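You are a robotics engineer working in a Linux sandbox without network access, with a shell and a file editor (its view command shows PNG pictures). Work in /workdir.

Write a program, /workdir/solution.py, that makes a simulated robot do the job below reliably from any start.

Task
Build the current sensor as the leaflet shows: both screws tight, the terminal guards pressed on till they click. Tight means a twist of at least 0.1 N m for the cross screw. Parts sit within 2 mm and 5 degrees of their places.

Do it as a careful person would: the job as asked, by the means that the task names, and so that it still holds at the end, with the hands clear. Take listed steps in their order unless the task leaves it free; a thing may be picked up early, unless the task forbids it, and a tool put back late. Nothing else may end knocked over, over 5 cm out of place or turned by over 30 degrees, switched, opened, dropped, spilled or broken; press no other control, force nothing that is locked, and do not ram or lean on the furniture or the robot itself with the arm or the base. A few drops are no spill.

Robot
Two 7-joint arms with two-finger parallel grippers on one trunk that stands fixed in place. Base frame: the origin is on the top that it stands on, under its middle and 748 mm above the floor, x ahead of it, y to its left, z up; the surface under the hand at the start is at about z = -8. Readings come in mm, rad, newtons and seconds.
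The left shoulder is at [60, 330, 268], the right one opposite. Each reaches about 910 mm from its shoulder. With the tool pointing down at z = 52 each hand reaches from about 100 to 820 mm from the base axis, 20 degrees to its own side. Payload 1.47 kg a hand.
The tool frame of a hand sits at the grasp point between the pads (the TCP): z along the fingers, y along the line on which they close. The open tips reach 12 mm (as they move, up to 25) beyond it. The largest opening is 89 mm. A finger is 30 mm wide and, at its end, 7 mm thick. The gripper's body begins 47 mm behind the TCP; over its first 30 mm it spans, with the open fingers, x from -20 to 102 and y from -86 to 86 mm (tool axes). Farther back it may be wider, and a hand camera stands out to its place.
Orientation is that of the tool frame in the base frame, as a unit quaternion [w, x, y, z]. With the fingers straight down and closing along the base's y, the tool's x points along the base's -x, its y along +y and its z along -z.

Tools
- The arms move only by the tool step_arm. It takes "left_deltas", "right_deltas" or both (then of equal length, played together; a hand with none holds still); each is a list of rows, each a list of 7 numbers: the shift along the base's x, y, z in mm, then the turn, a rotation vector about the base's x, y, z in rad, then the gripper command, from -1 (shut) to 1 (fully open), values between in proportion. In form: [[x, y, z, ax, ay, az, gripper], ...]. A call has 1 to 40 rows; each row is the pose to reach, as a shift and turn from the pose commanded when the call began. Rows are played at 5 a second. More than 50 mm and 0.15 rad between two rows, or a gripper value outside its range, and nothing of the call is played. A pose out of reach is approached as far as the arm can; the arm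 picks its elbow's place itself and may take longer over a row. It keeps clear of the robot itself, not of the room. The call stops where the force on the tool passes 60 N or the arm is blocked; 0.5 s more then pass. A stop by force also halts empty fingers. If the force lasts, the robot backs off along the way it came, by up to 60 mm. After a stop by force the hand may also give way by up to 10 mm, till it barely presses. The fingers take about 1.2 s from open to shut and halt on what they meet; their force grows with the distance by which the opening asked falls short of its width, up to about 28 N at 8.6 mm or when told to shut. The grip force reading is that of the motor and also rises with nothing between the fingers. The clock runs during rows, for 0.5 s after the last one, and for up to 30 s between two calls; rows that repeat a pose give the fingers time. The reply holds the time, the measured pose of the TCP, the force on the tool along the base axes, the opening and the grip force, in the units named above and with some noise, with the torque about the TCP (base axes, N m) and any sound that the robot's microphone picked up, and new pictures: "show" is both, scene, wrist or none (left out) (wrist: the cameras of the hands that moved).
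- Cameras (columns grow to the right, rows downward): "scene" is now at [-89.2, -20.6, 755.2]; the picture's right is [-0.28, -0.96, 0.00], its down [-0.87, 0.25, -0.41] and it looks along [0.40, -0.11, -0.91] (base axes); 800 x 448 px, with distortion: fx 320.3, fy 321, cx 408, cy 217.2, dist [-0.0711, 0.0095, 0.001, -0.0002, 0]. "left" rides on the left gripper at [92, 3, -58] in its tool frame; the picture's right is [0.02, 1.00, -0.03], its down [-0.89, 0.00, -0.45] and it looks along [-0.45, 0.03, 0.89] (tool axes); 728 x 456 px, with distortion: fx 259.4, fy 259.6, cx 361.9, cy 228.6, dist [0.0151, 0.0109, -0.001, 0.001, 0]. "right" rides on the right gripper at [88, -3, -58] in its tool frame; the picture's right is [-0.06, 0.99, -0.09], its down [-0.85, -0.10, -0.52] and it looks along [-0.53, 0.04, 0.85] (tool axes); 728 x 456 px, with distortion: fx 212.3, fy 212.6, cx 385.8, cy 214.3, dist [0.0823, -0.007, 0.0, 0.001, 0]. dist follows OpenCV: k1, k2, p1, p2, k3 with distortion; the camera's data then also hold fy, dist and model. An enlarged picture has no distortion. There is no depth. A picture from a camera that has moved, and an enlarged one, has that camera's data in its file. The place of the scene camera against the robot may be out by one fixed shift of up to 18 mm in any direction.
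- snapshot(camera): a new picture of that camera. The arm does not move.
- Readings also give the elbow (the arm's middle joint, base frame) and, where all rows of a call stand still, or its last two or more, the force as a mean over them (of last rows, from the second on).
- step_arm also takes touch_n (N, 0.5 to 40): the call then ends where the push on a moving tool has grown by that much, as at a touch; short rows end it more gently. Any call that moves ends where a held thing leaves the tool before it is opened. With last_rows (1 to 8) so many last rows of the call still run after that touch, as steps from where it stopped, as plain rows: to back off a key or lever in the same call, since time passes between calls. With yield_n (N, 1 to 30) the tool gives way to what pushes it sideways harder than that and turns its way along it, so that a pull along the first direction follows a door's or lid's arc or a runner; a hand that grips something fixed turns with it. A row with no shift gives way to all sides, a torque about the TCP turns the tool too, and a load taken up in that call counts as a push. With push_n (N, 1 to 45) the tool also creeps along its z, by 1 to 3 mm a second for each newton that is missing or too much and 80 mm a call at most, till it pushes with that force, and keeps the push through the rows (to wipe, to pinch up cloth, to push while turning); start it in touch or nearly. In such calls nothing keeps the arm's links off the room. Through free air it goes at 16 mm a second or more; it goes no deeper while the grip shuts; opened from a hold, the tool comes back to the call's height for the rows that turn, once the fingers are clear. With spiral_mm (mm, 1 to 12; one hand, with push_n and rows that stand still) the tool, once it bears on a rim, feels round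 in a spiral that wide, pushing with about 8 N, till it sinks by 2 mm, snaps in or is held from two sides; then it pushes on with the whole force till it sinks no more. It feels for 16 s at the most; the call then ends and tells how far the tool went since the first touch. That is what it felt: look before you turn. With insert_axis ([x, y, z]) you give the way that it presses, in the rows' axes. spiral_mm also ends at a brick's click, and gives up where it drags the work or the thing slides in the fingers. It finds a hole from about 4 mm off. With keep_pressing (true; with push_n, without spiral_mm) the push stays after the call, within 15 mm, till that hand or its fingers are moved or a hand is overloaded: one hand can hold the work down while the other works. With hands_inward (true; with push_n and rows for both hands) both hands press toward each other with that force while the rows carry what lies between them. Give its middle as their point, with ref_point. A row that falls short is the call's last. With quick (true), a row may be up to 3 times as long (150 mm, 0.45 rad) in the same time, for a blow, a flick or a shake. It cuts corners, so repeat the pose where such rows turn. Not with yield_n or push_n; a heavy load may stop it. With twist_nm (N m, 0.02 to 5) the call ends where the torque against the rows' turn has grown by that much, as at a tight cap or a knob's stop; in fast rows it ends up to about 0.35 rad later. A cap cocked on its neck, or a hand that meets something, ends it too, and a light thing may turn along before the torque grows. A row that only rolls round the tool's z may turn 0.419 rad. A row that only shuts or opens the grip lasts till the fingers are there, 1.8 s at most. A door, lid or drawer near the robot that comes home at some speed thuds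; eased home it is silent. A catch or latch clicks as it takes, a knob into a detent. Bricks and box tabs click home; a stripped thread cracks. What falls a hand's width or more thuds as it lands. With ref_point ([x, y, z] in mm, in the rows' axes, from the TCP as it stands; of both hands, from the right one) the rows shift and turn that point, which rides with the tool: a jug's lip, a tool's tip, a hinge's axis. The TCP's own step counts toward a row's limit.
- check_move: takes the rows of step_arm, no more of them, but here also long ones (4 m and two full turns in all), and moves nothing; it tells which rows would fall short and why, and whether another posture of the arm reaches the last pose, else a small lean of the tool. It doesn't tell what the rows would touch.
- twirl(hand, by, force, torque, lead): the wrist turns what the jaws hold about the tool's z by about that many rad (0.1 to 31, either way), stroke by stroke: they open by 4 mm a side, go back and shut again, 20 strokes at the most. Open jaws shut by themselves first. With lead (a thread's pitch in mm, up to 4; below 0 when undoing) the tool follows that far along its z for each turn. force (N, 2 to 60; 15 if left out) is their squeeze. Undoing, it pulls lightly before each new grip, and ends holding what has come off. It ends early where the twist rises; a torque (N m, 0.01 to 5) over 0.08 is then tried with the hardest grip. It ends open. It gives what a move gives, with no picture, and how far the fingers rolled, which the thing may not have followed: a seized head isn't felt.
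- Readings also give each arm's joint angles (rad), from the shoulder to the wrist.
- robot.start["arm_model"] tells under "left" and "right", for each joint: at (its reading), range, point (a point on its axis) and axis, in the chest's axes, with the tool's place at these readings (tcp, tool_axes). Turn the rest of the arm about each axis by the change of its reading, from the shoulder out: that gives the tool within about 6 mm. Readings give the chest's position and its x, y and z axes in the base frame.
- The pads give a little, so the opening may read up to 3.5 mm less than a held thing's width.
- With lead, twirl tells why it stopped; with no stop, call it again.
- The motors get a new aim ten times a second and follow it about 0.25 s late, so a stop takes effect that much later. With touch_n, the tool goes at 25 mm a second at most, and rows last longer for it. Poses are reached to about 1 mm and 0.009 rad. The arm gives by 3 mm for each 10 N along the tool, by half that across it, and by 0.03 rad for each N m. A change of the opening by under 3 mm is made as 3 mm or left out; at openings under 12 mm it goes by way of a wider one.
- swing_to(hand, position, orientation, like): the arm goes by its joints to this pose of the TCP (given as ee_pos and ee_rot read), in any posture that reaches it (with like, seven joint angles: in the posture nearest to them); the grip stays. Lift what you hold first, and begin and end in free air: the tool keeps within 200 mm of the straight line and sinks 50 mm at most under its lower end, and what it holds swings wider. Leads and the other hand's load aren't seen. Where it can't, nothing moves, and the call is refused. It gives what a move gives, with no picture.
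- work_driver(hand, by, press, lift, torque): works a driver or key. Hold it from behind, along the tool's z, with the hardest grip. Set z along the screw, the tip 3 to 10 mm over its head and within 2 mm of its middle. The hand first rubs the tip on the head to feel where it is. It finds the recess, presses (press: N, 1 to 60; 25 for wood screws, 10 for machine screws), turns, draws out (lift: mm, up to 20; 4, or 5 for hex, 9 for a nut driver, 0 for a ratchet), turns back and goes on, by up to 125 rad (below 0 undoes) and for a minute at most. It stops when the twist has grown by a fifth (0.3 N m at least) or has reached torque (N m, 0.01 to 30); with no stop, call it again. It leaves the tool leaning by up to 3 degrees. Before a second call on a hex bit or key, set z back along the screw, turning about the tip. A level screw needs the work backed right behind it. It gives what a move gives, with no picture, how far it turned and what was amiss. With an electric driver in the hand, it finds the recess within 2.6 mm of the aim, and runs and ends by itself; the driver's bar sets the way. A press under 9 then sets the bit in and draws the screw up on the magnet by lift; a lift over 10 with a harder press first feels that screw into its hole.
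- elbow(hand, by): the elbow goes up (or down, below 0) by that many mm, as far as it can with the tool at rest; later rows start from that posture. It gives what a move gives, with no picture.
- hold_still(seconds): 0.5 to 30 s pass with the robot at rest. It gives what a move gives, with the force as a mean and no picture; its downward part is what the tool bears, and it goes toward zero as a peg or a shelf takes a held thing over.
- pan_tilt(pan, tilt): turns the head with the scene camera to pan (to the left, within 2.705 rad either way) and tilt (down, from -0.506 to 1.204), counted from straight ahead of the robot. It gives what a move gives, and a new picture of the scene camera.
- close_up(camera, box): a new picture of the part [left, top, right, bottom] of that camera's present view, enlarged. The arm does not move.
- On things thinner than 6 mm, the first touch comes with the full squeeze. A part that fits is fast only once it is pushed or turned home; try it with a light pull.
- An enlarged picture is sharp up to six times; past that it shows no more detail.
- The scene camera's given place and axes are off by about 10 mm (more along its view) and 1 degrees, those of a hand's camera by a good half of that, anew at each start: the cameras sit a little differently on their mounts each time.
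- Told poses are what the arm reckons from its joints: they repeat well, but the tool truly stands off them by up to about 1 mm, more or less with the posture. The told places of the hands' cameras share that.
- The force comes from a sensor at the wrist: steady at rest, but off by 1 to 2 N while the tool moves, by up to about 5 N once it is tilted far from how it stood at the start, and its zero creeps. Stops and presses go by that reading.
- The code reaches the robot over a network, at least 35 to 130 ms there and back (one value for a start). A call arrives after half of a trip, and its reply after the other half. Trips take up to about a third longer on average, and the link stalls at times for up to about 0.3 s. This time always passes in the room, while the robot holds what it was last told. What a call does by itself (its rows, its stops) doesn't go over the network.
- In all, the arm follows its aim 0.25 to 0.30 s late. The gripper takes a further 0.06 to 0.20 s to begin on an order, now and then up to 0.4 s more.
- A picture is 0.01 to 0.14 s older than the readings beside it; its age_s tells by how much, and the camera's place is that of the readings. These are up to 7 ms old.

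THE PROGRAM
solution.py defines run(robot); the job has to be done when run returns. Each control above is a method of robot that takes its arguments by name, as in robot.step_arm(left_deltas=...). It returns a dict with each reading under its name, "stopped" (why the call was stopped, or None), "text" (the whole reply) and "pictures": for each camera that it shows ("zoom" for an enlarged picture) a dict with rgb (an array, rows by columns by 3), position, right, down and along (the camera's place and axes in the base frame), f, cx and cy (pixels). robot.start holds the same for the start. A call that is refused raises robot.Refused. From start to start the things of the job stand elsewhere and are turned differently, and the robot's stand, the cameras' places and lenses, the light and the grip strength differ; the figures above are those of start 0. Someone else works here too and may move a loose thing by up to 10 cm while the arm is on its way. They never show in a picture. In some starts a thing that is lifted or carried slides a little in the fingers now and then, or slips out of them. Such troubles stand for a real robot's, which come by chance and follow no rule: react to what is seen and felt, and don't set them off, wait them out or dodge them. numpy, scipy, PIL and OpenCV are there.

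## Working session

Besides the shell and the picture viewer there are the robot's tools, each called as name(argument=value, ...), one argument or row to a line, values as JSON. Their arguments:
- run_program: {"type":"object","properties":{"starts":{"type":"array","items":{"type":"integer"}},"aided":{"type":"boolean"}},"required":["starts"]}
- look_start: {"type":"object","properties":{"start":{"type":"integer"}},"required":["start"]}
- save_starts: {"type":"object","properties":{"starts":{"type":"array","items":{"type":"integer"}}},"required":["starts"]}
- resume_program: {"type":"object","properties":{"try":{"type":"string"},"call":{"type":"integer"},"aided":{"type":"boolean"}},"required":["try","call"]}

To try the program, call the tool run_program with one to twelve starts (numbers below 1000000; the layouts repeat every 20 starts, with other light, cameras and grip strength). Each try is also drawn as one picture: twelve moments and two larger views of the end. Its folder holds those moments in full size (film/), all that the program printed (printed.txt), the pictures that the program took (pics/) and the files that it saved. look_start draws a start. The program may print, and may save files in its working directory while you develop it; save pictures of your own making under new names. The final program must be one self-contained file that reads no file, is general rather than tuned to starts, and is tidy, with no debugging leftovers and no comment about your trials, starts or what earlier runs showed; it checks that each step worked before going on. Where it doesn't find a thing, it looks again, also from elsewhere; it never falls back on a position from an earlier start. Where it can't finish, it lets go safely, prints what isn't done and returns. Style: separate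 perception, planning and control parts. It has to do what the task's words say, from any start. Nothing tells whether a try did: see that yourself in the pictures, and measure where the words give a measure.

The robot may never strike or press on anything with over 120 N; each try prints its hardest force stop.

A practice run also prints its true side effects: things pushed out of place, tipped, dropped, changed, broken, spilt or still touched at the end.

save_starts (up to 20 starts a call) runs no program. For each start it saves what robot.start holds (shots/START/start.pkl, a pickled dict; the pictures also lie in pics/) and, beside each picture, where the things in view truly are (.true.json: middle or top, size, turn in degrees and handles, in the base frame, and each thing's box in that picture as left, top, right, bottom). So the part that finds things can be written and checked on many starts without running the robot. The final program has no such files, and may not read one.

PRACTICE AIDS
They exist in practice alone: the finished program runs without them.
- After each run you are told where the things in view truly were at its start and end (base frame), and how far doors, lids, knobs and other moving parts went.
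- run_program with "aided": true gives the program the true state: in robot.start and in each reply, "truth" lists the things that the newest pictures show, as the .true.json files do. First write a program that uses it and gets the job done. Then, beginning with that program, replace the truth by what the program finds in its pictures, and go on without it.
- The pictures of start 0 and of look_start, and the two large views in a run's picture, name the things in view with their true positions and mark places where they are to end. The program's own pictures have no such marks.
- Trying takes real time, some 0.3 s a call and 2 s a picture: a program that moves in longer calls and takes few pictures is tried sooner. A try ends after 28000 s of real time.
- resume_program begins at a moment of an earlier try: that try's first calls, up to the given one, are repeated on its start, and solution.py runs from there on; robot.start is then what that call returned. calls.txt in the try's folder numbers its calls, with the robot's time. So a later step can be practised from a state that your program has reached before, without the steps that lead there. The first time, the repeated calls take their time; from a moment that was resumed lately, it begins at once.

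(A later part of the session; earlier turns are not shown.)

```bash
cd /workdir; ls -R runs/002_start14; head -c 3500 runs/002_start14/printed.txt; cat runs/002_start14/calls.txt; cat > mont.py <<'EOF'
import sys,cv2,numpy as np
def mont(files,cols=2,w=800,out='/workdir/pics/m.png',label=True):
    ims=[]
    for f in files:
        im=cv2.imread(f) if isinstance(f,str) else f
        h=int(round(im.shape[0]*w/im.shape[1])); im=cv2.resize(im,(w,h),interpolation=cv2.INTER_AREA if w<im.shape[1] else cv2.INTER_CUBIC)
        if label and isinstance(f,str): cv2.putText(im,'/'.join(f.split('/')[-2:]),(4,14),0,0.45,(0,255,255),1)
        ims.append(im)
    H=max(i.shape[0] for i in ims)
    ims=[np.pad(i,((0,H-i.shape[0]),(0,0),(0,0))) for i in ims]
    while len(ims)%cols: ims.append(np.zeros_like(ims[0]))
    cv2.imwrite(out,np.vstack([np.hstack(ims[i:i+cols]) for i in range(0,len(ims),cols)]))
if __name__=='__main__':
    mont(sys.argv[3:],int(sys.argv[1]),int(sys.argv[2]))
EOF
python3 mont.py 2 800 runs/002_start14/z[1-8].png
```

```text
runs/002_start14:
calls.txt
film
film.png
pics
printed.txt
solution.py
z0.png
z1.png
z2.png
z3.png
z4.png
z5.png
z6.png
z7.png
z8.png

runs/002_start14/film:
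00_0s.png
01_0s.png
02_0s.png
03_0s.png
04_0s.png
05_0s.png
06_1s.png
07_1s.png
08_1s.png
09_1s.png
10_1s.png
11_1s.png

runs/002_start14/pics:
000_left.json
000_left.png
000_right.json
000_right.png
000_scene.json
000_scene.png
001_zoom.json
001_zoom.png
002_zoom.json
002_zoom.png
003_zoom.json
003_zoom.png
004_zoom.json
004_zoom.png
005_zoom.json
005_zoom.png
006_zoom.json
006_zoom.png
007_zoom.json
007_zoom.png
008_zoom.json
008_zoom.png
009_zoom.json
009_zoom.png
/workdir/runs/002_start14 ['Refused', 'start']
[{'name': 'steel core', 'centre': [196.0, 63.0, 10.0], 'size': [28.0, 15.0, 23.0], 'yaw': -153.0, 'tilt': 0, 'foot_top_z': [-1.0, 22.0]}, {'name': 'copper bar', 'centre': [337.0, 253.0, 1.0], 'size': [15.0, 100.0, 4.0], 'yaw': -89.0, 'tilt': 0, 'foot_top_z': [-1.0, 3.0]}, {'name': 'sensing block', 'centre': [275.0, 93.0, 6.0], 'size': [24.0, 21.0, 14.0], 'yaw': 100.0, 'tilt': 0, 'foot_top_z': [-1.0, 13.0]}, {'name': 'steel core', 'centre': [431.0, 345.0, 10.0], 'size': [28.0, 15.0, 23.0], 'yaw': -160.0, 'tilt': 0, 'foot_top_z': [-1.0, 22.0]}, {'name': 'copper bar', 'centre': [464.0, 203.0, 8.0], 'size': [15.0, 100.0, 4.0], 'yaw': -83.0, 'tilt': 8, 'foot_top_z': [-1.0, 17.0]}, {'name': 'sensing block', 'centre': [155.0, 71.0, 6.0], 'size': [24.0, 21.0, 14.0], 'yaw': 67.0, 'tilt': 0, 'foot_top_z': [-1.0, 13.0]}, {'name': 'steel core', 'centre': [125.0, 177.0, 10.0], 'size': [28.0, 15.0, 23.0], 'yaw': 64.0, 'tilt': 0, 'foot_top_z': [-1.0, 22.0]}, {'name': 'copper bar', 'centre': [333.0, 137.0, 8.0], 'size': [15.0, 100.0, 4.0], 'yaw': -85.0, 'tilt': 8, 'foot_top_z': [-1.0, 16.0]}, {'name': 'sensing block', 'centre': [235.0, 199.0, 6.0], 'size': [24.0, 21.0, 14.0], 'yaw': 12.0, 'tilt': 0, 'foot_top_z': [-1.0, 13.0]}, {'name': 'long circuit board', 'centre': [328.0, -287.0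, 16.0], 'size': [125.0, 41.0, 19.0], 'yaw': -45.0, 'tilt': 6, 'foot_top_z': [-1.0, 32.0]}, {'name': 'sensor hood', 'centre': [457.0, -255.0, 10.0], 'size': [161.0, 53.0, 22.0], 'yaw': -94.0, 'tilt': 0, 'foot_top_z': [-1.0, 21.0]}, {'name': 'cross screw', 'centre': [369.0, -387.0, 3.0], 'size': [10.0, 10.0, 15.0], 'yaw': 161.0, 'tilt': 76, 'foot_top_z': [-5.0, 11.0]}, {'name': 'terminal guard', 'centre': [237.0, -260.0, 6.0], 'size': [109.0, 13.0, 13.0], 'yaw': -71.0, 'tilt': 0, 'foot_top_z': [-1.0, 12.0]}, {'name': 'cross screw', 'centre': [252.0, -120.0, 3.0], 'size': [10.0, 10.0, 15.0], 'yaw': -121.0, 'tilt': 75, 'foot_top_z': [-4.0, 10.0]}, {'name': 'terminal guard', 'centre': [138.0, -124.0, 6.0], 'size': [109.0, 13.0, 13.0], 'yaw': 111.0, 'tilt': 0, 'foot_top_z': [-1.0, 12.0]}, {'name': 'current sensor base', 'centre': [345.0, -49.0, 26.0], 'size': [162.0, 98.0, 33.0], 'yaw': -86.0, 'tilt': 0, 'foot_top_z': [9.0, 42.0]}]
{'position': array([-82.7,   1.4, 758. ]), 'right': array([ 0.0182, -0.9998,  0.    ]), 'down': array([-0.895 , -0.0163, -0.4457]), 'along': array([ 0.4456,  0.0081, -0.8952]), 'f': 1025.1, 'cx': 391.5, 'cy': 660.2, 'age_s': 0.04, 'rgb': (448, 800, 3)} 0.5437345504760742
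dict_keys(['stopped', 'text', '3.55 times; it has an f, cx and cy of its own', 'truth', 'pictures']) 3.55 times; it has an f, cx and cy of its own
{'position': array([-82.7,   1.4, 758. ]), 'right': array([ 0.0183, -0.9998,  0.    ]), 'down': array([-0.895 , -0.0163, -0.4457]), 'along': array([ 0.4456,  0.0081, -0.8952]), 'f': 2840.6, 'cx': 751.5, 'cy': 1675.4, 'age_s': 0.027, 'rgb': (448, 800, 3)} 0.4743654727935791
{'position': array([-82.7,   1.4, 758. ]), 'right': array([ 0.0183, -0.9998,  0.    ]), 'down': array([-0.895 , -0.0163, -0.4457]), 'along': array([ 0.4456,  0.0081, -0.8952]), 'f': 2840.6, 'cx': 1.6, 'cy': 1675.4, 'age_s': 0.047, 'rgb': (448, 800, 3)} 0.4051079750061035
{'position': array([-82.7,   1.4, 758. ]), 'right': array([ 0.0182, -0.9998,  0.    ]), 'down': array([-0.895 , -0.0163, -0.4457]), 'along': array([ 0.4456,  0.0081, -0.8952]), 'f': 2852.4, 'cx': 752.1, 'cy': 1346.9, 'age_s': 0.044, 'rgb': (448, 800, 3)} 0.4131 0.1 s close_up
2 0.2 s close_up
3 0.3 s close_up
4 0.5 s close_up
5 0.6 s close_up
6 0.7 s close_up
7 0.8 s close_up
8 0.9 s close_up
9 1.1 s close_up
```

View /workdir/pics/m.png

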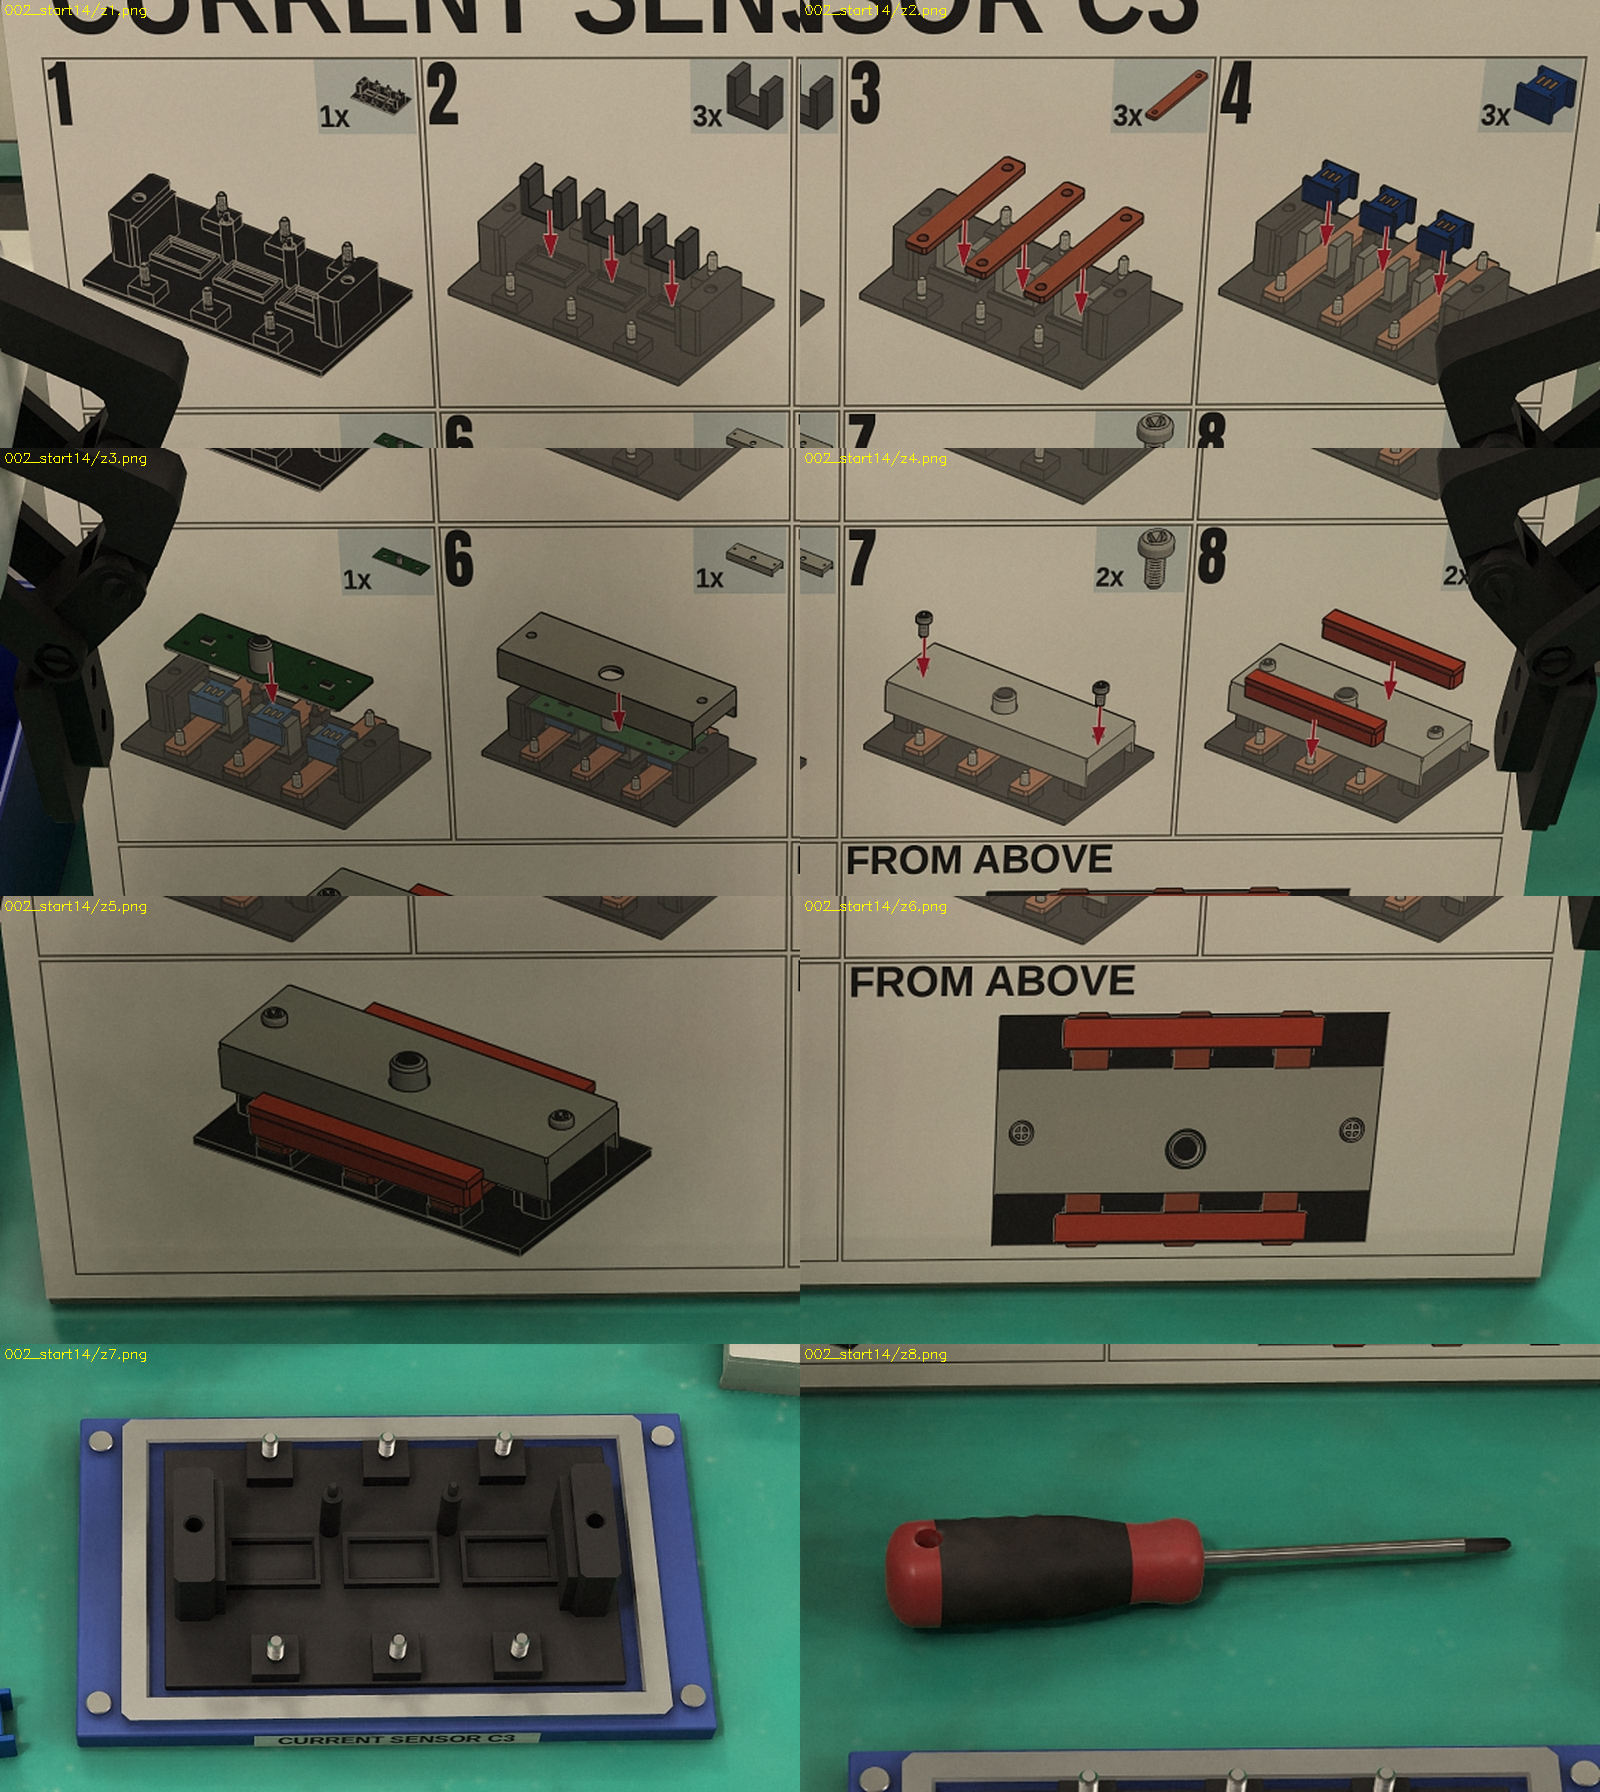

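```bash
cd /workdir; python3 -c "
import pickle,json,cv2,numpy as np,collections
D=collections.defaultdict(list)
for s in range(20):
    seen={}
    for c in ('scene','left','right'):
        t=json.load(open(f'shots/{s}/pics/000_{c}.true.json'))
        for th in t['things']: seen[(th['name'],tuple(th['centre']))]=th
    for th in seen.values(): D[th['name']].append((s,th))
for n,l in D.items():
    C=np.array([t['centre'] for s,t in l])
    print(n,len(l),'x',C[:,0].min(),C[:,0].max(),'y',C[:,1].min(),C[:,1].max(),'tilts',[(s,t['tilt']) for s,t in l if t['tilt']!=0 and not (n=='cross screw' and 74<=t['tilt']<=76)])
    print('   size',np.min([t['size'] for s,t in l],0),np.max([t['size'] for s,t in l],0))
    print('   near', [(s,[int(v) for v in t['centre'][:2]]) for s,t in l if min(np.hypot(t['centre'][0]-60,abs(t['centre'][1])-330),np.hypot(*t['centre'][:2])+30)<150])
for s,t in D['current sensor base']: print(s,t['centre'],t['yaw'],t['size'])
for s,t in D['cross screwdriver'][:3]: print(s,t)
"

```

```text
steel core 58 x 75.0 528.0 y -278.0 464.0 tilts []
   size [28. 15. 22.] [30. 16. 24.]
   near [(0, [83, 221]), (1, [138, 239]), (2, [125, 232]), (13, [105, 233]), (17, [174, -278]), (18, [163, 232])]
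copper bar 60 x 203.0 520.0 y -63.0 450.0 tilts [(1, 8), (2, 55), (6, 9), (7, 9), (7, 13), (11, 8), (12, 10), (13, 10), (14, 8), (14, 8), (16, 9), (18, 13)]
   size [15. 98.  4.] [ 16. 106.   4.]
   near []
sensing block 60 x -5.0 531.0 y -190.0 545.0 tilts []
   size [24. 20. 13.] [26. 22. 15.]
   near [(0, [27, -190]), (0, [78, 42]), (7, [103, 36]), (9, [198, 369]), (9, [9, 190]), (10, [-5, 102]), (10, [166, 405]), (15, [185, 292]), (19, [144, 225])]
long circuit board 20 x 23.0 419.0 y -564.0 -91.0 tilts [(0, 10), (3, 5), (13, 7), (14, 6), (15, 6), (18, 10), (19, 5)]
   size [122.  41.  19.] [132.  44.  20.]
   near [(1, [197, -366]), (5, [72, -199])]
sensor hood 19 x 77.0 531.0 y -440.0 -106.0 tilts []
   size [158.  52.  21.] [171.  56.  23.]
   near []
cross screw 28 x 63.0 497.0 y -387.0 360.0 tilts []
   size [10. 10. 15.] [11. 11. 16.]
   near [(11, [63, 181]), (19, [182, -277])]
terminal guard 40 x 87.0 618.0 y -557.0 154.0 tilts [(13, 7)]
   size [107.  13.  13.] [116.  14.  14.]
   near [(3, [103, -188]), (4, [150, -263]), (10, [116, 18]), (12, [97, 8]), (13, [120, -201])]
leaflet 9 x 605.0 674.0 y -56.0 187.0 tilts []
   size [400. 183. 253.] [449. 206. 284.]
   near []
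current sensor base 11 x 316.0 379.0 y -92.0 180.0 tilts []
   size [159.  96.  33.] [171. 103.  35.]
   near []
cross screwdriver 8 x 447.0 494.0 y -143.0 104.0 tilts []
   size [188.  31.  28.] [204.  34.  31.]
   near []
capacitor 7 x 532.0 636.0 y 58.0 395.0 tilts []
   size [22. 22. 37.] [24. 24. 40.]
   near []
0 [334.0, -92.0, 19.0] -52.0 [165.0, 100.0, 34.0]
2 [326.0, 141.0, 19.0] -92.0 [159.0, 96.0, 33.0]
4 [362.0, -51.0, 21.0] -96.0 [169.0, 102.0, 35.0]
6 [356.0, 180.0, 23.0] -88.0 [163.0, 98.0, 34.0]
7 [334.0, 51.0, 25.0] -90.0 [167.0, 101.0, 35.0]
9 [316.0, 65.0, 25.0] -86.0 [159.0, 96.0, 33.0]
11 [352.0, 97.0, 20.0] -85.0 [162.0, 98.0, 33.0]
13 [379.0, -62.0, 23.0] -84.0 [168.0, 102.0, 35.0]
14 [345.0, -49.0, 26.0] -86.0 [162.0, 98.0, 33.0]
16 [352.0, -39.0, 18.0] -91.0 [171.0, 103.0, 35.0]
18 [362.0, -2.0, 19.0] -83.0 [168.0, 102.0, 35.0]
2 {'name': 'cross screwdriver', 'centre': [460.0, 104.0, 7.0], 'size': [189.0, 31.0, 29.0], 'yaw': -103.0, 'tilt': 0, 'foot_top_z': [-7.0, 21.0], 'handles': [[473.0, 155.0, 7.0]], 'box': [374, 115, 535, 163]}
3 {'name': 'cross screwdriver', 'centre': [449.0, 20.0, 6.0], 'size': [190.0, 31.0, 29.0], 'yaw': -109.0, 'tilt': 0, 'foot_top_z': [-8.0, 21.0], 'handles': [[466.0, 70.0, 6.0]], 'box': [326, 84, 499, 167]}
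5 {'name': 'cross screwdriver', 'centre': [475.0, 24.0, 10.0], 'size': [202.0, 33.0, 30.0], 'yaw': -83.0, 'tilt': 0, 'foot_top_z': [-6.0, 25.0], 'handles': [[468.0, 79.0, 9.0]], 'box': [424, 165, 561, 189]}
```

save_starts(
  starts=[20,40,21,41,1000,1001],
)

```text
shots/20: start.pkl, pics/000_scene.true.json, pics/000_right.true.json, pics/000_left.true.json
shots/40: start.pkl, pics/000_scene.true.json, pics/000_right.true.json, pics/000_left.true.json
shots/21: start.pkl, pics/000_scene.true.json, pics/000_right.true.json, pics/000_left.true.json
shots/41: start.pkl, pics/000_scene.true.json, pics/000_right.true.json, pics/000_left.true.json
shots/1000: start.pkl, pics/000_scene.true.json, pics/000_right.true.json, pics/000_left.true.json
shots/1001: start.pkl, pics/000_scene.true.json, pics/000_right.true.json, pics/000_left.true.json
```

```bash
cd /workdir; python3 -c "
import pickle,json,cv2,numpy as np,collections
from mont import mont
ims=[]
for s in (0,20,40,1000,1,21,41,1001):
    d=pickle.load(open(f'shots/{s}/start.pkl','rb'))
    t=json.load(open(f'shots/{s}/pics/000_scene.true.json'))
    print(s,d['left_ee_pos'],d['right_joint angles'],[(th['centre'],th['size'][0]) for th in t['things'] if th['name'] in('sensor hood','long circuit board')])
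    ims.append(d['pictures']['scene']['rgb'][:,:,::-1])
mont(ims,4,400)
from scipy.spatial.transform import Rotation as Ro
for s in list(range(20)):
    d=pickle.load(open(f'shots/{s}/start.pkl','rb'))
    o=[]
    for h in ('left','right'):
        p=d['pictures'][h]; R=Ro.from_quat(d[h+'_ee_rot'],scalar_first=True).as_matrix()
        o+=[np.round(R.T@(p['position']-d[h+'_ee_pos'])),np.round(R.T@p['along'],2)]
    print(s,*o,d['pictures']['scene']['position'],np.round(d['left_joint angles'],1),np.round(d['right_joint angles'],1), set(p['model'] for p in d['pictures'].values()), d['arm_model']['left']['point'][0])
"

```

```text
0 [462.2, -11.3, 349.7] [1.285, -0.782, -0.991, 2.3, -0.644, 1.384, -2.545] [([419.0, -259.0, 12.0], 127.0), ([252.0, -440.0, 3.0], 164.0)]
20 [390.2, 33.4, 283.3] [-1.075, -0.534, 0.703, 2.105, 0.337, 1.468, 2.66] [([419.0, -259.0, 12.0], 127.0), ([252.0, -440.0, 3.0], 164.0)]
40 [462.9, -3.8, 306.1] [-0.99, -0.391, 0.548, 2.129, 0.204, 1.356, 2.62] [([419.0, -259.0, 12.0], 127.0), ([252.0, -440.0, 3.0], 164.0)]
1000 [462.8, -4.8, 283.9] [-1.168, -0.319, 0.773, 1.962, 0.223, 1.417, 2.686] [([419.0, -259.0, 12.0], 127.0), ([252.0, -440.0, 3.0], 164.0)]
1 [492.6, -16.9, 285.1] [1.281, -0.962, -0.82, 2.222, -0.646, 1.669, -2.484] [([197.0, -366.0, 7.0], 130.0), ([435.0, -381.0, 8.0], 168.0)]
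21 [390.4, -30.3, 328.6] [-1.241, -0.337, 0.777, 2.039, 0.239, 1.353, 2.595] [([197.0, -366.0, 7.0], 130.0), ([435.0, -381.0, 8.0], 168.0)]
41 [462.6, -9.0, 300.9] [-1.271, -0.4, 0.757, 2.105, 0.278, 1.342, 2.522] [([197.0, -366.0, 7.0], 130.0), ([435.0, -381.0, 8.0], 168.0)]
1001 [462.5, -24.2, 295.6] [1.283, -0.873, -0.915, 2.135, -0.654, 1.621, -2.595] [([197.0, -366.0, 7.0], 130.0), ([435.0, -381.0, 8.0], 168.0)]
0 [ 93.   3. -58.] [-0.45  0.03  0.89] [ 89.  -3. -57.] [-0.53  0.04  0.85] [-89.2 -20.6 755.2] [ 0.5  0.2  0.2  1.5 -0.   1.5 -2.4] [ 1.3 -0.8 -1.   2.3 -0.6  1.4 -2.5] {'radial'} [60.0, 330.0, 0.0]
1 [ 91.   2. -59.] [-0.45 -0.02  0.89] [ 86.   0. -58.] [-0.55  0.06  0.83] [-84.7   1.2 756.5] [ 0.5  0.3  0.2  1.5 -0.1  1.3 -2.4] [ 1.3 -1.  -0.8  2.2 -0.6  1.7 -2.5] {'radial'} [60.0, 330.0, 0.0]
2 [ 92.   4. -63.] [-0.57  0.06  0.82] [ 88.  -3. -61.] [-0.57 -0.03  0.82] [-90.4  31.1 757.1] [-1.1 -0.4  0.6  2.2  0.2  1.3  2.5] [ 0.6  0.2  0.1  1.8 -0.   1.2 -2.4] {'radial'} [60.0, 330.0, 0.0]
3 [ 94.   5. -63.] [-0.56 -0.02  0.83] [ 92.  -3. -62.] [-0.54  0.02  0.84] [-8.470e+01  7.000e-01  7.565e+02] [-0.8 -0.7  0.6  2.3  0.4  1.4  2.8] [ 0.5  0.1  0.1  1.9 -0.   1.2 -2.5] {'radial'} [60.0, 330.0, 0.0]
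4 [ 84.   6. -56.] [-0.58  0.04  0.81] [ 88.   0. -61.] [-0.45  0.05  0.89] [-86.4 -16.6 756.5] [ 0.4  0.2  0.3  1.8 -0.1  1.2 -2.4] [-1.2 -0.3  0.8  2.   0.2  1.3  2.7] {'radial'} [60.0, 330.0, 0.0]
5 [ 86.   6. -61.] [-0.46 -0.06  0.88] [ 89.   0. -58.] [-0.57  0.06  0.82] [-79.7 -12.7 761.2] [ 1.2 -0.5 -0.7  2.2 -0.3  1.4 -2.5] [ 1.1 -0.5 -0.7  2.2 -0.3  1.3 -2.5] {'radial'} [60.0, 330.0, 0.0]
6 [ 88.   0. -58.] [-0.55  0.05  0.83] [ 93.  -3. -57.] [-0.53 -0.07  0.84] [-94.5  35.3 755.8] [-0.6 -0.4  0.   2.   0.   1.5  2.5] [ 0.6  0.2  0.2  1.7 -0.   1.2 -2.4] {'radial'} [60.0, 330.0, 0.0]
7 [ 86.  -6. -62.] [-0.52 -0.05  0.86] [ 87.  -1. -57.] [-0.58 -0.04  0.81] [-83.7  -5.5 757.4] [ 1.8 -0.7 -1.2  1.9 -0.7  1.6 -2.4] [ 0.7 -0.2 -0.1  2.1 -0.   1.3 -2.5] {'radial'} [60.0, 330.0, 0.0]
8 [ 92.   3. -59.] [-0.56 -0.05  0.82] [ 86.   0. -57.] [-0.57 -0.05  0.82] [-82.    7.3 758.8] [-1.7 -0.3  0.5  2.1  0.2  1.4  1.8] [ 0.4  0.2  0.3  1.5 -0.1  1.4 -2.5] {'radial'} [60.0, 330.0, 0.0]
9 [ 90.  -3. -60.] [-0.5   0.03  0.87] [ 92.  -3. -62.] [-0.57 -0.03  0.82] [-87.2  14.3 755.7] [ 1.2 -0.6 -0.8  2.3 -0.4  1.3 -2.5] [ 1.1 -0.2 -0.6  2.  -0.1  1.3 -2.6] {'radial'} [60.0, 330.0, 0.0]
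10 [ 89.   1. -59.] [-0.53 -0.06  0.85] [ 87.  -6. -62.] [-0.53 -0.    0.85] [-91.1  -3.2 752. ] [-1.1 -0.3  0.9  2.   0.2  1.3  2.8] [ 0.7 -0.2 -0.   1.9 -0.   1.4 -2.4] {'radial'} [60.0, 330.0, 0.0]
11 [ 87.   6. -62.] [-0.46 -0.01  0.89] [ 88.  -0. -61.] [-0.58 -0.03  0.81] [-83.   20.1 759.8] [-0.9 -0.5  0.7  2.1  0.3  1.4  2.8] [ 0.6 -0.2  0.1  2.   0.   1.3 -2.4] {'radial'} [60.0, 330.0, 0.0]
12 [ 94.   6. -60.] [-0.49 -0.05  0.87] [ 90.   0. -58.] [-0.46  0.04  0.89] [-83.    4.7 757.9] [-0.9 -0.3  0.5  2.1  0.1  1.3  2.7] [ 0.2  0.3  0.5  1.4 -0.2  1.4 -2.4] {'radial'} [60.0, 330.0, 0.0]
13 [ 91.   5. -63.] [-0.55 -0.02  0.83] [ 94.   1. -61.] [-0.49 -0.02  0.87] [-82.7  -8.5 758.4] [ 1.3 -0.4 -0.8  2.2 -0.3  1.2 -2.5] [ 1.1 -0.5 -0.7  2.2 -0.3  1.3 -2.5] {'radial'} [60.0, 330.0, 0.0]
14 [ 84.   4. -60.] [-0.53  0.04  0.84] [ 91.  -4. -59.] [-0.47 -0.03  0.88] [-82.7   1.4 758. ] [ 1.  -0.4 -0.5  2.2 -0.2  1.3 -2.6] [ 1.1 -0.5 -0.7  2.2 -0.3  1.4 -2.5] {'radial'} [60.0, 330.0, 0.0]
15 [ 86.   0. -57.] [-0.58 -0.05  0.81] [ 91.  -5. -58.] [-0.51 -0.01  0.86] [-84.   -1.6 757. ] [ 1.1 -0.6 -0.5  2.2 -0.2  1.5 -2.4] [ 1.2 -0.3 -0.6  2.1 -0.2  1.3 -2.6] {'radial'} [60.0, 330.0, 0.0]
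16 [ 83.   1. -57.] [-0.47 -0.    0.88] [ 86.   6. -58.] [-0.45  0.04  0.89] [-82.8 -11.3 758.6] [ 1.2 -0.7 -0.7  2.2 -0.4  1.6 -2.5] [ 0.9 -0.3 -0.3  2.  -0.1  1.4 -2.5] {'radial'} [60.0, 330.0, 0.0]
17 [ 91.   2. -57.] [-0.52 -0.02  0.86] [ 87.   6. -57.] [-0.51  0.03  0.86] [-87.6 -37.5 761.5] [ 0.5  0.2  0.2  1.5 -0.   1.5 -2.4] [-1.1 -0.4  0.4  2.1  0.2  1.5  2.4] {'radial'} [60.0, 330.0, 0.0]
18 [ 95.  -5. -63.] [-0.55 -0.04  0.84] [ 84.   4. -58.] [-0.53 -0.    0.85] [-90.9 -13.5 753. ] [ 1.2 -0.6 -0.7  2.2 -0.4  1.5 -2.5] [ 1.  -0.4 -0.3  2.1 -0.1  1.4 -2.4] {'radial'} [60.0, 330.0, 0.0]
19 [ 85.   0. -57.] [-0.44  0.01  0.9 ] [ 90.  -5. -59.] [-0.58 -0.03  0.81] [-82.6   4.1 758.2] [ 1.3 -0.4 -0.8  2.3 -0.3  1.2 -2.5] [ 1.  -0.4 -0.4  2.1 -0.2  1.4 -2.4] {'radial'} [60.0, 330.0, 0.0]
```

View /workdir/pics/m.png

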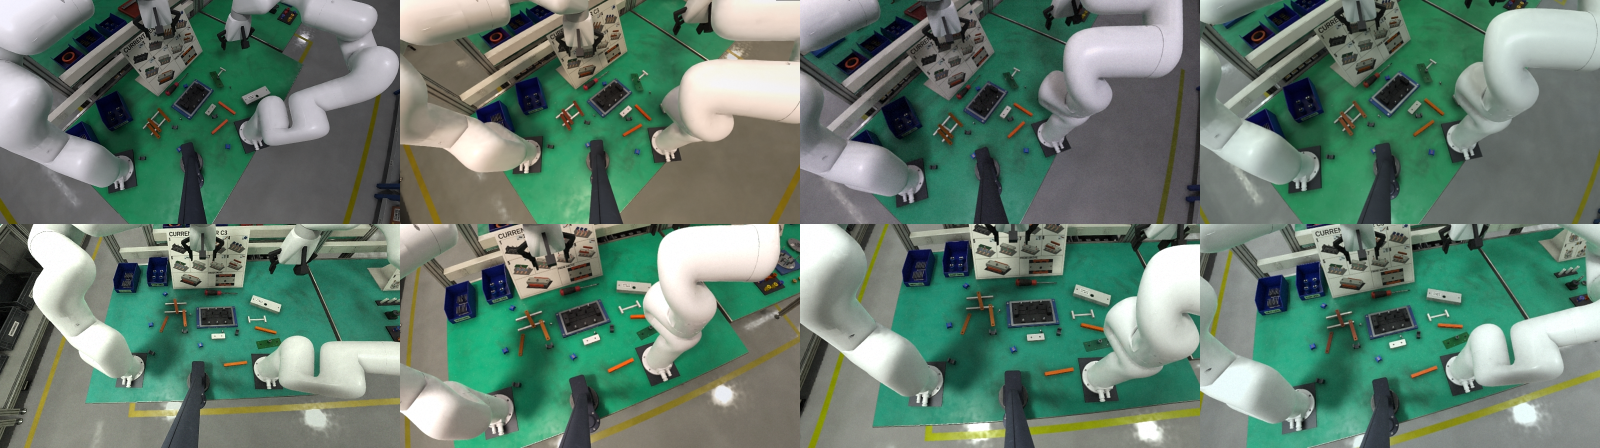

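```bash
mkdir -p /workdir/src /workdir/dev; cd /workdir; mv mont.py dev/
python3 -c "
import pickle,numpy as np
from scipy.spatial.transform import Rotation as Ro
np.set_printoptions(precision=2,suppress=True)
for s in (0,14):
  d=pickle.load(open(f'shots/{s}/start.pkl','rb'))
  for h in ('left','right'):
    m=d['arm_model'][h]; R=np.eye(3); t=np.zeros(3)
    for i in range(7):
        a=np.array(m['axis'][i]);a/=np.linalg.norm(a);p=np.array(m['point'][i])
        print(h,i,R@p+t,R@a)
        Ri=Ro.from_rotvec(a*(0-m['at'][i])).as_matrix()
        t=t+R@(p-Ri@p); R=R@Ri
    print(R@m['tcp']+t,(R@np.array(m['tool_axes']).T).T.ravel())
"

```

```text
left 0 [ 60. 330.   0.] [ 0.  0. -1.]
left 1 [ 60. 330.   0.] [0. 1. 0.]
left 2 [ 60.03 329.99 293.09] [ 0.  0. -1.]
left 3 [112.5  330.   293.05] [ 0.  1. -0.]
left 4 [ 35.01 330.02 635.58] [ 0. -0. -1.]
left 5 [ 35.01 330.02 635.58] [ 0.  1. -0.]
left 6 [-40.96 330.05 732.5 ] [ 0. -0. -1.]
[-41.   330.01 882.3 ] [-1.  0. -0. -0. -1.  0. -0.  0.  1.]
right 0 [  60. -330.    0.] [0. 0. 1.]
right 1 [  60. -330.    0.] [-0.  1.  0.]
right 2 [  60.04 -329.98  293.03] [ 0. -0.  1.]
right 3 [ 112.52 -330.02  292.99] [-0.  1.  0.]
right 4 [  34.96 -330.05  635.52] [ 0. -0.  1.]
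right 5 [  34.96 -330.05  635.52] [0. 1. 0.]
right 6 [ -41.   -330.04  732.53] [0. 0. 1.]
[ -40.99 -330.07  882.33] [-1. -0.  0.  0. -1.  0.  0.  0.  1.]
left 0 [ 60. 330.   0.] [ 0.  0. -1.]
left 1 [ 60. 330.   0.] [-0.  1.  0.]
left 2 [ 60.1  330.   293.06] [-0.  0. -1.]
left 3 [112.57 330.03 292.99] [-0.  1.  0.]
left 4 [ 35.08 330.04 635.41] [-0.  0. -1.]
left 5 [ 35.08 330.04 635.41] [-0.  1. -0.]
left 6 [-40.93 330.09 732.4 ] [-0.  0. -1.]
[-40.87 330.08 882.2 ] [-1. -0.  0.  0. -1. -0.  0. -0.  1.]
right 0 [  60. -330.    0.] [0. 0. 1.]
right 1 [  60. -330.    0.] [-0.  1.  0.]
right 2 [  60.02 -330.03  293.08] [-0.  0.  1.]
right 3 [ 112.49 -330.03  293.09] [-0.  1.  0.]
right 4 [  35.05 -329.99  635.63] [ 0. -0.  1.]
right 5 [  35.05 -329.99  635.63] [-0.  1.  0.]
right 6 [ -40.96 -330.01  732.67] [ 0. -0.  1.]
[ -40.95 -329.98  882.47] [-1. -0.  0.  0. -1. -0.  0. -0.  1.]
```

```bash
cd /workdir; cat > src/00_head.py <<'EOF'
"""Builds the current sensor: cores, bars, sensing blocks, board, hood, screws, terminal guards."""
import itertools

import cv2
import numpy as np
from scipy import ndimage
from scipy.optimize import least_squares
from scipy.spatial import cKDTree
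from scipy.spatial.transform import Rotation
EOF
cat > src/10_geom.py <<'EOF'
# ----------------------------------------------------------------------------------------------
# Geometry (poses are 4 x 4 matrices, lengths in mm)
# ----------------------------------------------------------------------------------------------

EX, EY, EZ = np.eye(3)


def unit(v):
    v = np.asarray(v, float)
    return v / (np.linalg.norm(v, axis=-1, keepdims=True) + 1e-12)


def norm(v):
    return float(np.linalg.norm(v))


def wrap(angle, period=2 * np.pi):
    return (angle + period / 2) % period - period / 2


def rot(vector):
    return cv2.Rodrigues(np.asarray(vector, float))[0]


def rotvec(matrix):
    return Rotation.from_matrix(matrix[:3, :3]).as_rotvec()


def pose(position=(0, 0, 0), rotation=None):
    T = np.eye(4)
    T[:3, 3] = position
    if rotation is not None:
        T[:3, :3] = rotation
    return T


def turn(vector):
    return pose(rotation=rot(vector))


def inverse(T):
    return pose(-T[:3, :3].T @ T[:3, 3], T[:3, :3].T)


def apply(T, points):
    return np.asarray(points, float) @ T[:3, :3].T + T[:3, 3]


def shifted(T, shift):
    return pose(T[:3, 3] + shift, T[:3, :3])


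def heading(T):
    return float(np.arctan2(T[1, 0], T[0, 0]))


def tilt(T):
    return float(np.arccos(np.clip(T[2, 2], -1, 1)))


def difference(A, B):
    """The shift and the rotation vector that lead from pose A to pose B."""
    return B[:3, 3] - A[:3, 3], rotvec(B[:3, :3] @ A[:3, :3].T)


def tool_down(position, yaw, pitch=0.0):
    """A tool pose with the fingers down and its x along yaw; pitch leans the hand away from its camera."""
    return pose(position, rot(EZ * yaw) @ rot(EY * -pitch) @ np.diag([1.0, -1.0, -1.0]))
EOF
cat > dev/xlib.py <<'EOF'
import pickle,os
for f in ('00_head','10_geom'): exec(open(f'/workdir/src/{f}.py').read())
np.set_printoptions(precision=2,suppress=True,linewidth=200)
def tool(r,h): return pose(r[h+'_ee_pos'],Rotation.from_quat(r[h+'_ee_rot'],scalar_first=True).as_matrix())
def campose(p): 
    U,_,V=np.linalg.svd(np.stack([p['right'],p['down'],p['along']],1)); return pose(p['position'],U@V)
class X:
    def __init__(s,robot):
        s.r=robot; s.last=robot.start; s.shots=[]; s.g={'left':1,'right':1}
        s.p0={c:robot.snapshot(camera=c)['pictures'][c] for c in ('left','right','scene')}
        s.mount={h:inverse(tool(s.last,h))@campose(s.p0[h]) for h in ('left','right')}
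    def swing(s,h,T,like=None):
        kw=dict(like=like) if like is not None else {}
        try: s.last=s.r.swing_to(hand=h,position=T[:3,3].tolist(),orientation=Rotation.from_matrix(T[:3,:3]).as_quat(scalar_first=True).tolist(),**kw)
        except s.r.Refused as e: print('refused',h,T[:3,3],e); return False
        d,w=difference(T,tool(s.last,h)); print('swing',h,T[:3,3],'err',d,w,s.last['stopped'],s.last['t'],np.array(s.last[h+'_joint angles']))
        return True
    def grip(s,h,g):
        s.g[h]=g; s.last=s.r.step_arm(**{h+'_deltas':[[0]*6+[g]]*3})
    def move(s,h,T,step=40,**kw):
        d,w=difference(tool(s.last,h),T); n=int(max(1,np.ceil(norm(d)/step),np.ceil(norm(w)/0.14)))
        s.last=s.r.step_arm(**{h+'_deltas':[[*(d*k/n),*(w*k/n),s.g[h]] for k in range(1,n+1)]},**kw)
        d,w=difference(T,tool(s.last,h)); print('move',h,T[:3,3],'err',d,w,s.last['stopped'],s.last['t'])
    def zoom(s,c,P,rad,name):
        p=s.p0[c]; C=campose(p) if c=='scene' else tool(s.last,c)@s.mount[c]
        q=apply(inverse(C),P); K=np.array([[p['f'],0,p['cx']],[0,p['fy'],p['cy']],[0,0,1]])
        u=cv2.projectPoints(q[None],np.zeros(3),np.zeros(3),K,p['dist'])[0].ravel()
        H,W=p['rgb'].shape[:2]; hh=min(rad*p['f']/q[2],H/2); ww=hh*W/H
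        u=np.clip(u,[ww,hh],[W-ww,H-hh])
        box=[int(u[0]-ww),int(u[1]-hh),int(u[0]+ww),int(u[1]+hh)]
        r=s.r.close_up(camera=c,box=box); s.keep(r['pictures']['zoom'],c,name,r,box)
    def snap(s,c,name):
        r=s.r.snapshot(camera=c); s.keep(r['pictures'][c],c,name,r,None)
    def keep(s,p,c,name,r,box):
        p=dict(p); p.update(cam=c,name=name,box=box,truth=r.get('truth'),tools={h:tool(s.last,h) for h in ('left','right')},gaps={h:s.last[h+'_finger_gap'] for h in ('left','right')},q={h:s.last[h+'_joint angles'] for h in ('left','right')})
        cv2.imwrite(f'x{len(s.shots):03d}_{name}.png',p['rgb'][:,:,::-1]); s.shots.append(p)
    def save(s): pickle.dump(s.shots,open('shots.pkl','wb'))
    def look(s,h,P,yaw,elev,dist):
        # camera at distance dist from P, in direction yaw, elev from the vertical
        M=s.mount[h]; own=np.arctan2(-M[0,2],M[2,2])
        T=tool_down([0,0,0],yaw,own-elev)
        c=np.asarray(P)+dist*np.array([np.cos(yaw)*np.sin(elev),np.sin(yaw)*np.sin(elev),np.cos(elev)])
        T[:3,3]=c-T[:3,:3]@M[:3,3]
        return s.swing(h,T)
EOF
cat > solution.py <<'EOF'
exec(open('/workdir/dev/xlib.py').read())
def run(robot):
    x=X(robot); D=np.radians
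    x.swing('right',tool_down([300,-520,280],D(-30)),[-0.5,0,0,1.5,0,1.5,0])
    print(x.last['text'])
    x.swing('left',tool_down([350,250,250],D(0)),[0.3,0,0,1.5,0,1.5,0])
    B=[345,-49,20]
    for yaw,el,d in [(-50,0,190),(-86,35,190),(-135,35,190),(-176,35,190),(94,35,190),(50,30,190),(4,25,190),(94,0,190)]:
        if x.look('left',B,D(yaw),D(el),d): x.zoom('left',B,85,'base')
    for nm,P,rad,views in [('core',[196,63,10],20,[(-63,0),(-63,50),(-153,50),(-20,40)]),('block',[235,199,6],18,[(12,0),(12,50),(-78,50),(-30,40)]),('bar',[337,253,1],40,[(-89,0),(-89,40),(0,35)])]:
        for yaw,el in views:
            if x.look('left',P,D(yaw),D(el),190): x.zoom('left',P,rad,nm)
    x.swing('left',tool_down([300,520,280],D(30)),[-0.5,0,0,1.5,0,1.5,0])
    x.snap('scene','parked')
    for nm,P,rad,views in [('board',[328,-287,16],48,[(45,0),(45,40),(-45,35),(-135,40)]),('hood',[457,-255,10],60,[(-4,0),(-4,35),(-94,50),(86,40)]),('guard',[237,-260,6],42,[(19,0),(19,50),(-71,45)]),('screw',[369,-387,3],14,[(71,0),(71,50),(-19,50),(140,50)]),('white',[225,-62,10],30,[(4,0),(4,45),(-86,45)]),('driver',[480,-40,14],70,[(170,0),(170,30),(90,30)])]:
        for yaw,el in views:
            if x.look('right',P,D(yaw),D(el),190): x.zoom('right',P,rad,nm)
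    x.save()
EOF
```

```text
(no output)
```

run_program(
  starts=[14],
  aided=true,
)

```text
start 14: the program ran to its end; ended at 114 s after 86 calls; force stops 0; side effects: none; picture: runs/004_start14/film.png
truly, at the start (base frame, mm): steel core middle [196.0, 63.0, 10.0], turned -153.0 degrees; copper bar middle [337.0, 253.0, 1.0], turned -89.0 degrees; sensing block middle [275.0, 93.0, 6.0], turned 100.0 degrees; steel core middle [431.0, 345.0, 10.0], turned -160.0 degrees; copper bar middle [464.0, 203.0, 8.0], turned -83.0 degrees; sensing block middle [155.0, 71.0, 6.0], turned 67.0 degrees; steel core middle [125.0, 177.0, 10.0], turned 64.0 degrees; copper bar middle [333.0, 137.0, 8.0], turned -85.0 degrees; sensing block middle [235.0, 199.0, 6.0], turned 12.0 degrees; long circuit board middle [328.0, -287.0, 16.0], turned -45.0 degrees; sensor hood middle [457.0, -255.0, 10.0], turned -94.0 degrees; cross screw middle [369.0, -387.0, 3.0], turned 161.0 degrees; terminal guard middle [237.0, -260.0, 6.0], turned -71.0 degrees; cross screw middle [252.0, -120.0, 3.0], turned -121.0 degrees; terminal guard middle [138.0, -124.0, 6.0], turned 111.0 degrees; current sensor base middle [345.0, -49.0, 26.0], turned -86.0 degrees
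truly, at the end (base frame, mm): steel core middle [196.0, 63.0, 10.0], turned -153.0 degrees; copper bar middle [337.0, 253.0, 1.0], turned -89.0 degrees; sensing block middle [275.0, 93.0, 6.0], turned 100.0 degrees; steel core middle [431.0, 345.0, 10.0], turned -160.0 degrees; copper bar middle [464.0, 203.0, 8.0], turned -83.0 degrees; sensing block middle [155.0, 71.0, 6.0], turned 67.0 degrees; steel core middle [125.0, 177.0, 10.0], turned 64.0 degrees; copper bar middle [333.0, 137.0, 8.0], turned -85.0 degrees; sensing block middle [235.0, 199.0, 6.0], turned 12.0 degrees; long circuit board middle [328.0, -287.0, 16.0], turned -45.0 degrees; sensor hood middle [457.0, -255.0, 10.0], turned -94.0 degrees; cross screw middle [369.0, -387.0, 3.0], turned 161.0 degrees; terminal guard middle [237.0, -260.0, 6.0], turned -71.0 degrees; cross screw middle [252.0, -120.0, 3.0], turned -121.0 degrees; terminal guard middle [138.0, -124.0, 6.0], turned 111.0 degrees; cross screwdriver middle [477.0, -35.0, 14.0], turned -80.0 degrees
.4   0.57 -0.24] [-0. -0. -0.] None 65.4 [ 0.27 -0.31 -0.01  2.65 -0.13  0.98 -0.44]
swing right [ 333.2  -297.98  124.05] err [-0.2   0.38 -0.05] [ 0.  0. -0.] None 67.3 [-0.59 -0.57  0.66  2.76  0.5   1.    0.45]
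swing right [ 310.4  -298.83  122.64] err [ 0.2  -0.07 -0.04] [-0.  0. -0.] None 69.7 [-0.63 -1.    0.74  2.99  0.92  1.07  1.74]
swing right [ 404.24 -255.4   105.07] err [ 0.46  0.   -0.17] [-0. -0.  0.] None 73.0 [ 0.46 -0.34 -0.39  2.9  -1.24  0.2   1.31]
swing right [ 468.13 -259.87  118.05] err [-0.03  0.47 -0.55] [-0. -0. -0.] None 75.4 [0.14 0.06 0.02 2.29 0.03 0.91 0.21]
swing right [ 450.21 -293.64  111.4 ] err [ 0.29 -0.76 -0.3 ] [ 0.    0.   -0.01] None 77.4 [ 0.02 -0.05 -0.09  2.49  0.56  0.79  1.16]
swing right [ 462.52 -234.52  116.64] err [-0.52  0.02 -0.04] [ 0. -0.  0.] None 81.0 [ 0.21  0.04  0.1   2.34 -0.26  0.86 -1.01]
refused right [ 188.59 -280.98  101.07] it found no way there; nothing moved
swing right [ 275.22 -251.16  107.4 ] err [-0.42 -0.34  0.2 ] [-0.   -0.01  0.  ] None 82.9 [-0.33 -0.4   0.68  2.7   0.24  1.16 -0.21]
swing right [ 242.92 -289.72  110.42] err [-0.22 -0.48 -0.02] [ 0. -0. -0.] None 84.7 [-0.8  -1.09  0.75  3.    0.87  1.45  0.51]
swing right [ 355.73 -438.06   98.07] err [ 0.07 -0.24 -0.67] [-0.  0. -0.] None 88.0 [ 0.64 -0.63 -1.33  2.69 -0.21  0.78 -1.67]
swing right [ 385.56 -351.44  104.4 ] err [ 0.34  0.64 -0.6 ] [-0.  0. -0.] None 90.0 [ 0.55 -0.14 -0.41  2.57 -0.5   0.95 -0.75]
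swing right [ 404.56 -403.56  104.4 ] err [ 0.14 -0.14 -0.5 ] [ 0.  0. -0.] None 91.8 [-0.01  0.1  -0.22  2.28  0.07  1.15  0.06]
swing right [ 341.74 -358.79  104.4 ] err [ 0.06  0.19 -0.2 ] [-0. -0.  0.] None 95.2 [ 1.07 -0.2  -0.67  2.71  2.24 -0.61  1.86]
swing right [172.81 -69.74 105.07] err [-0.31 -0.36  0.23] [-0.  0. -0.] None 99.1 [ 0.83  0.1   0.94  2.57  2.29 -0.79 -0.75]
swing right [255.24 -63.98 114.42] err [-0.04 -0.32  0.08] [ 0. -0.  0.] None 102.2 [ 0.54 -0.13  0.28  2.51  0.28  0.99  0.56]
swing right [223.02 -92.24 114.42] err [-0.12 -0.46 -0.32] [ 0.  0. -0.] None 104.2 [-0.06 -1.    0.98  2.92  1.21  1.13  1.51]
swing right [532.51 -45.11 109.07] err [ 0.79 -0.29  0.23] [-0. -0.  0.] None 109.4 [-0.08  0.89  0.79  1.32 -0.25  1.5  -2.3 ]
swing right [478.76 -35.64 122.63] err [ 0.24 -0.26  0.37] [ 0.  0. -0.] None 111.4 [ 0.49  0.25  0.13  2.05 -0.07  0.81 -2.29]
swing right [484.08 -38.02 122.63] err [-0.28  0.42 -0.13] [ 0.   -0.   -0.01] None 113.7 [ 1.15  0.34 -0.58  1.99  0.2   0.9  -1.1 ]
```

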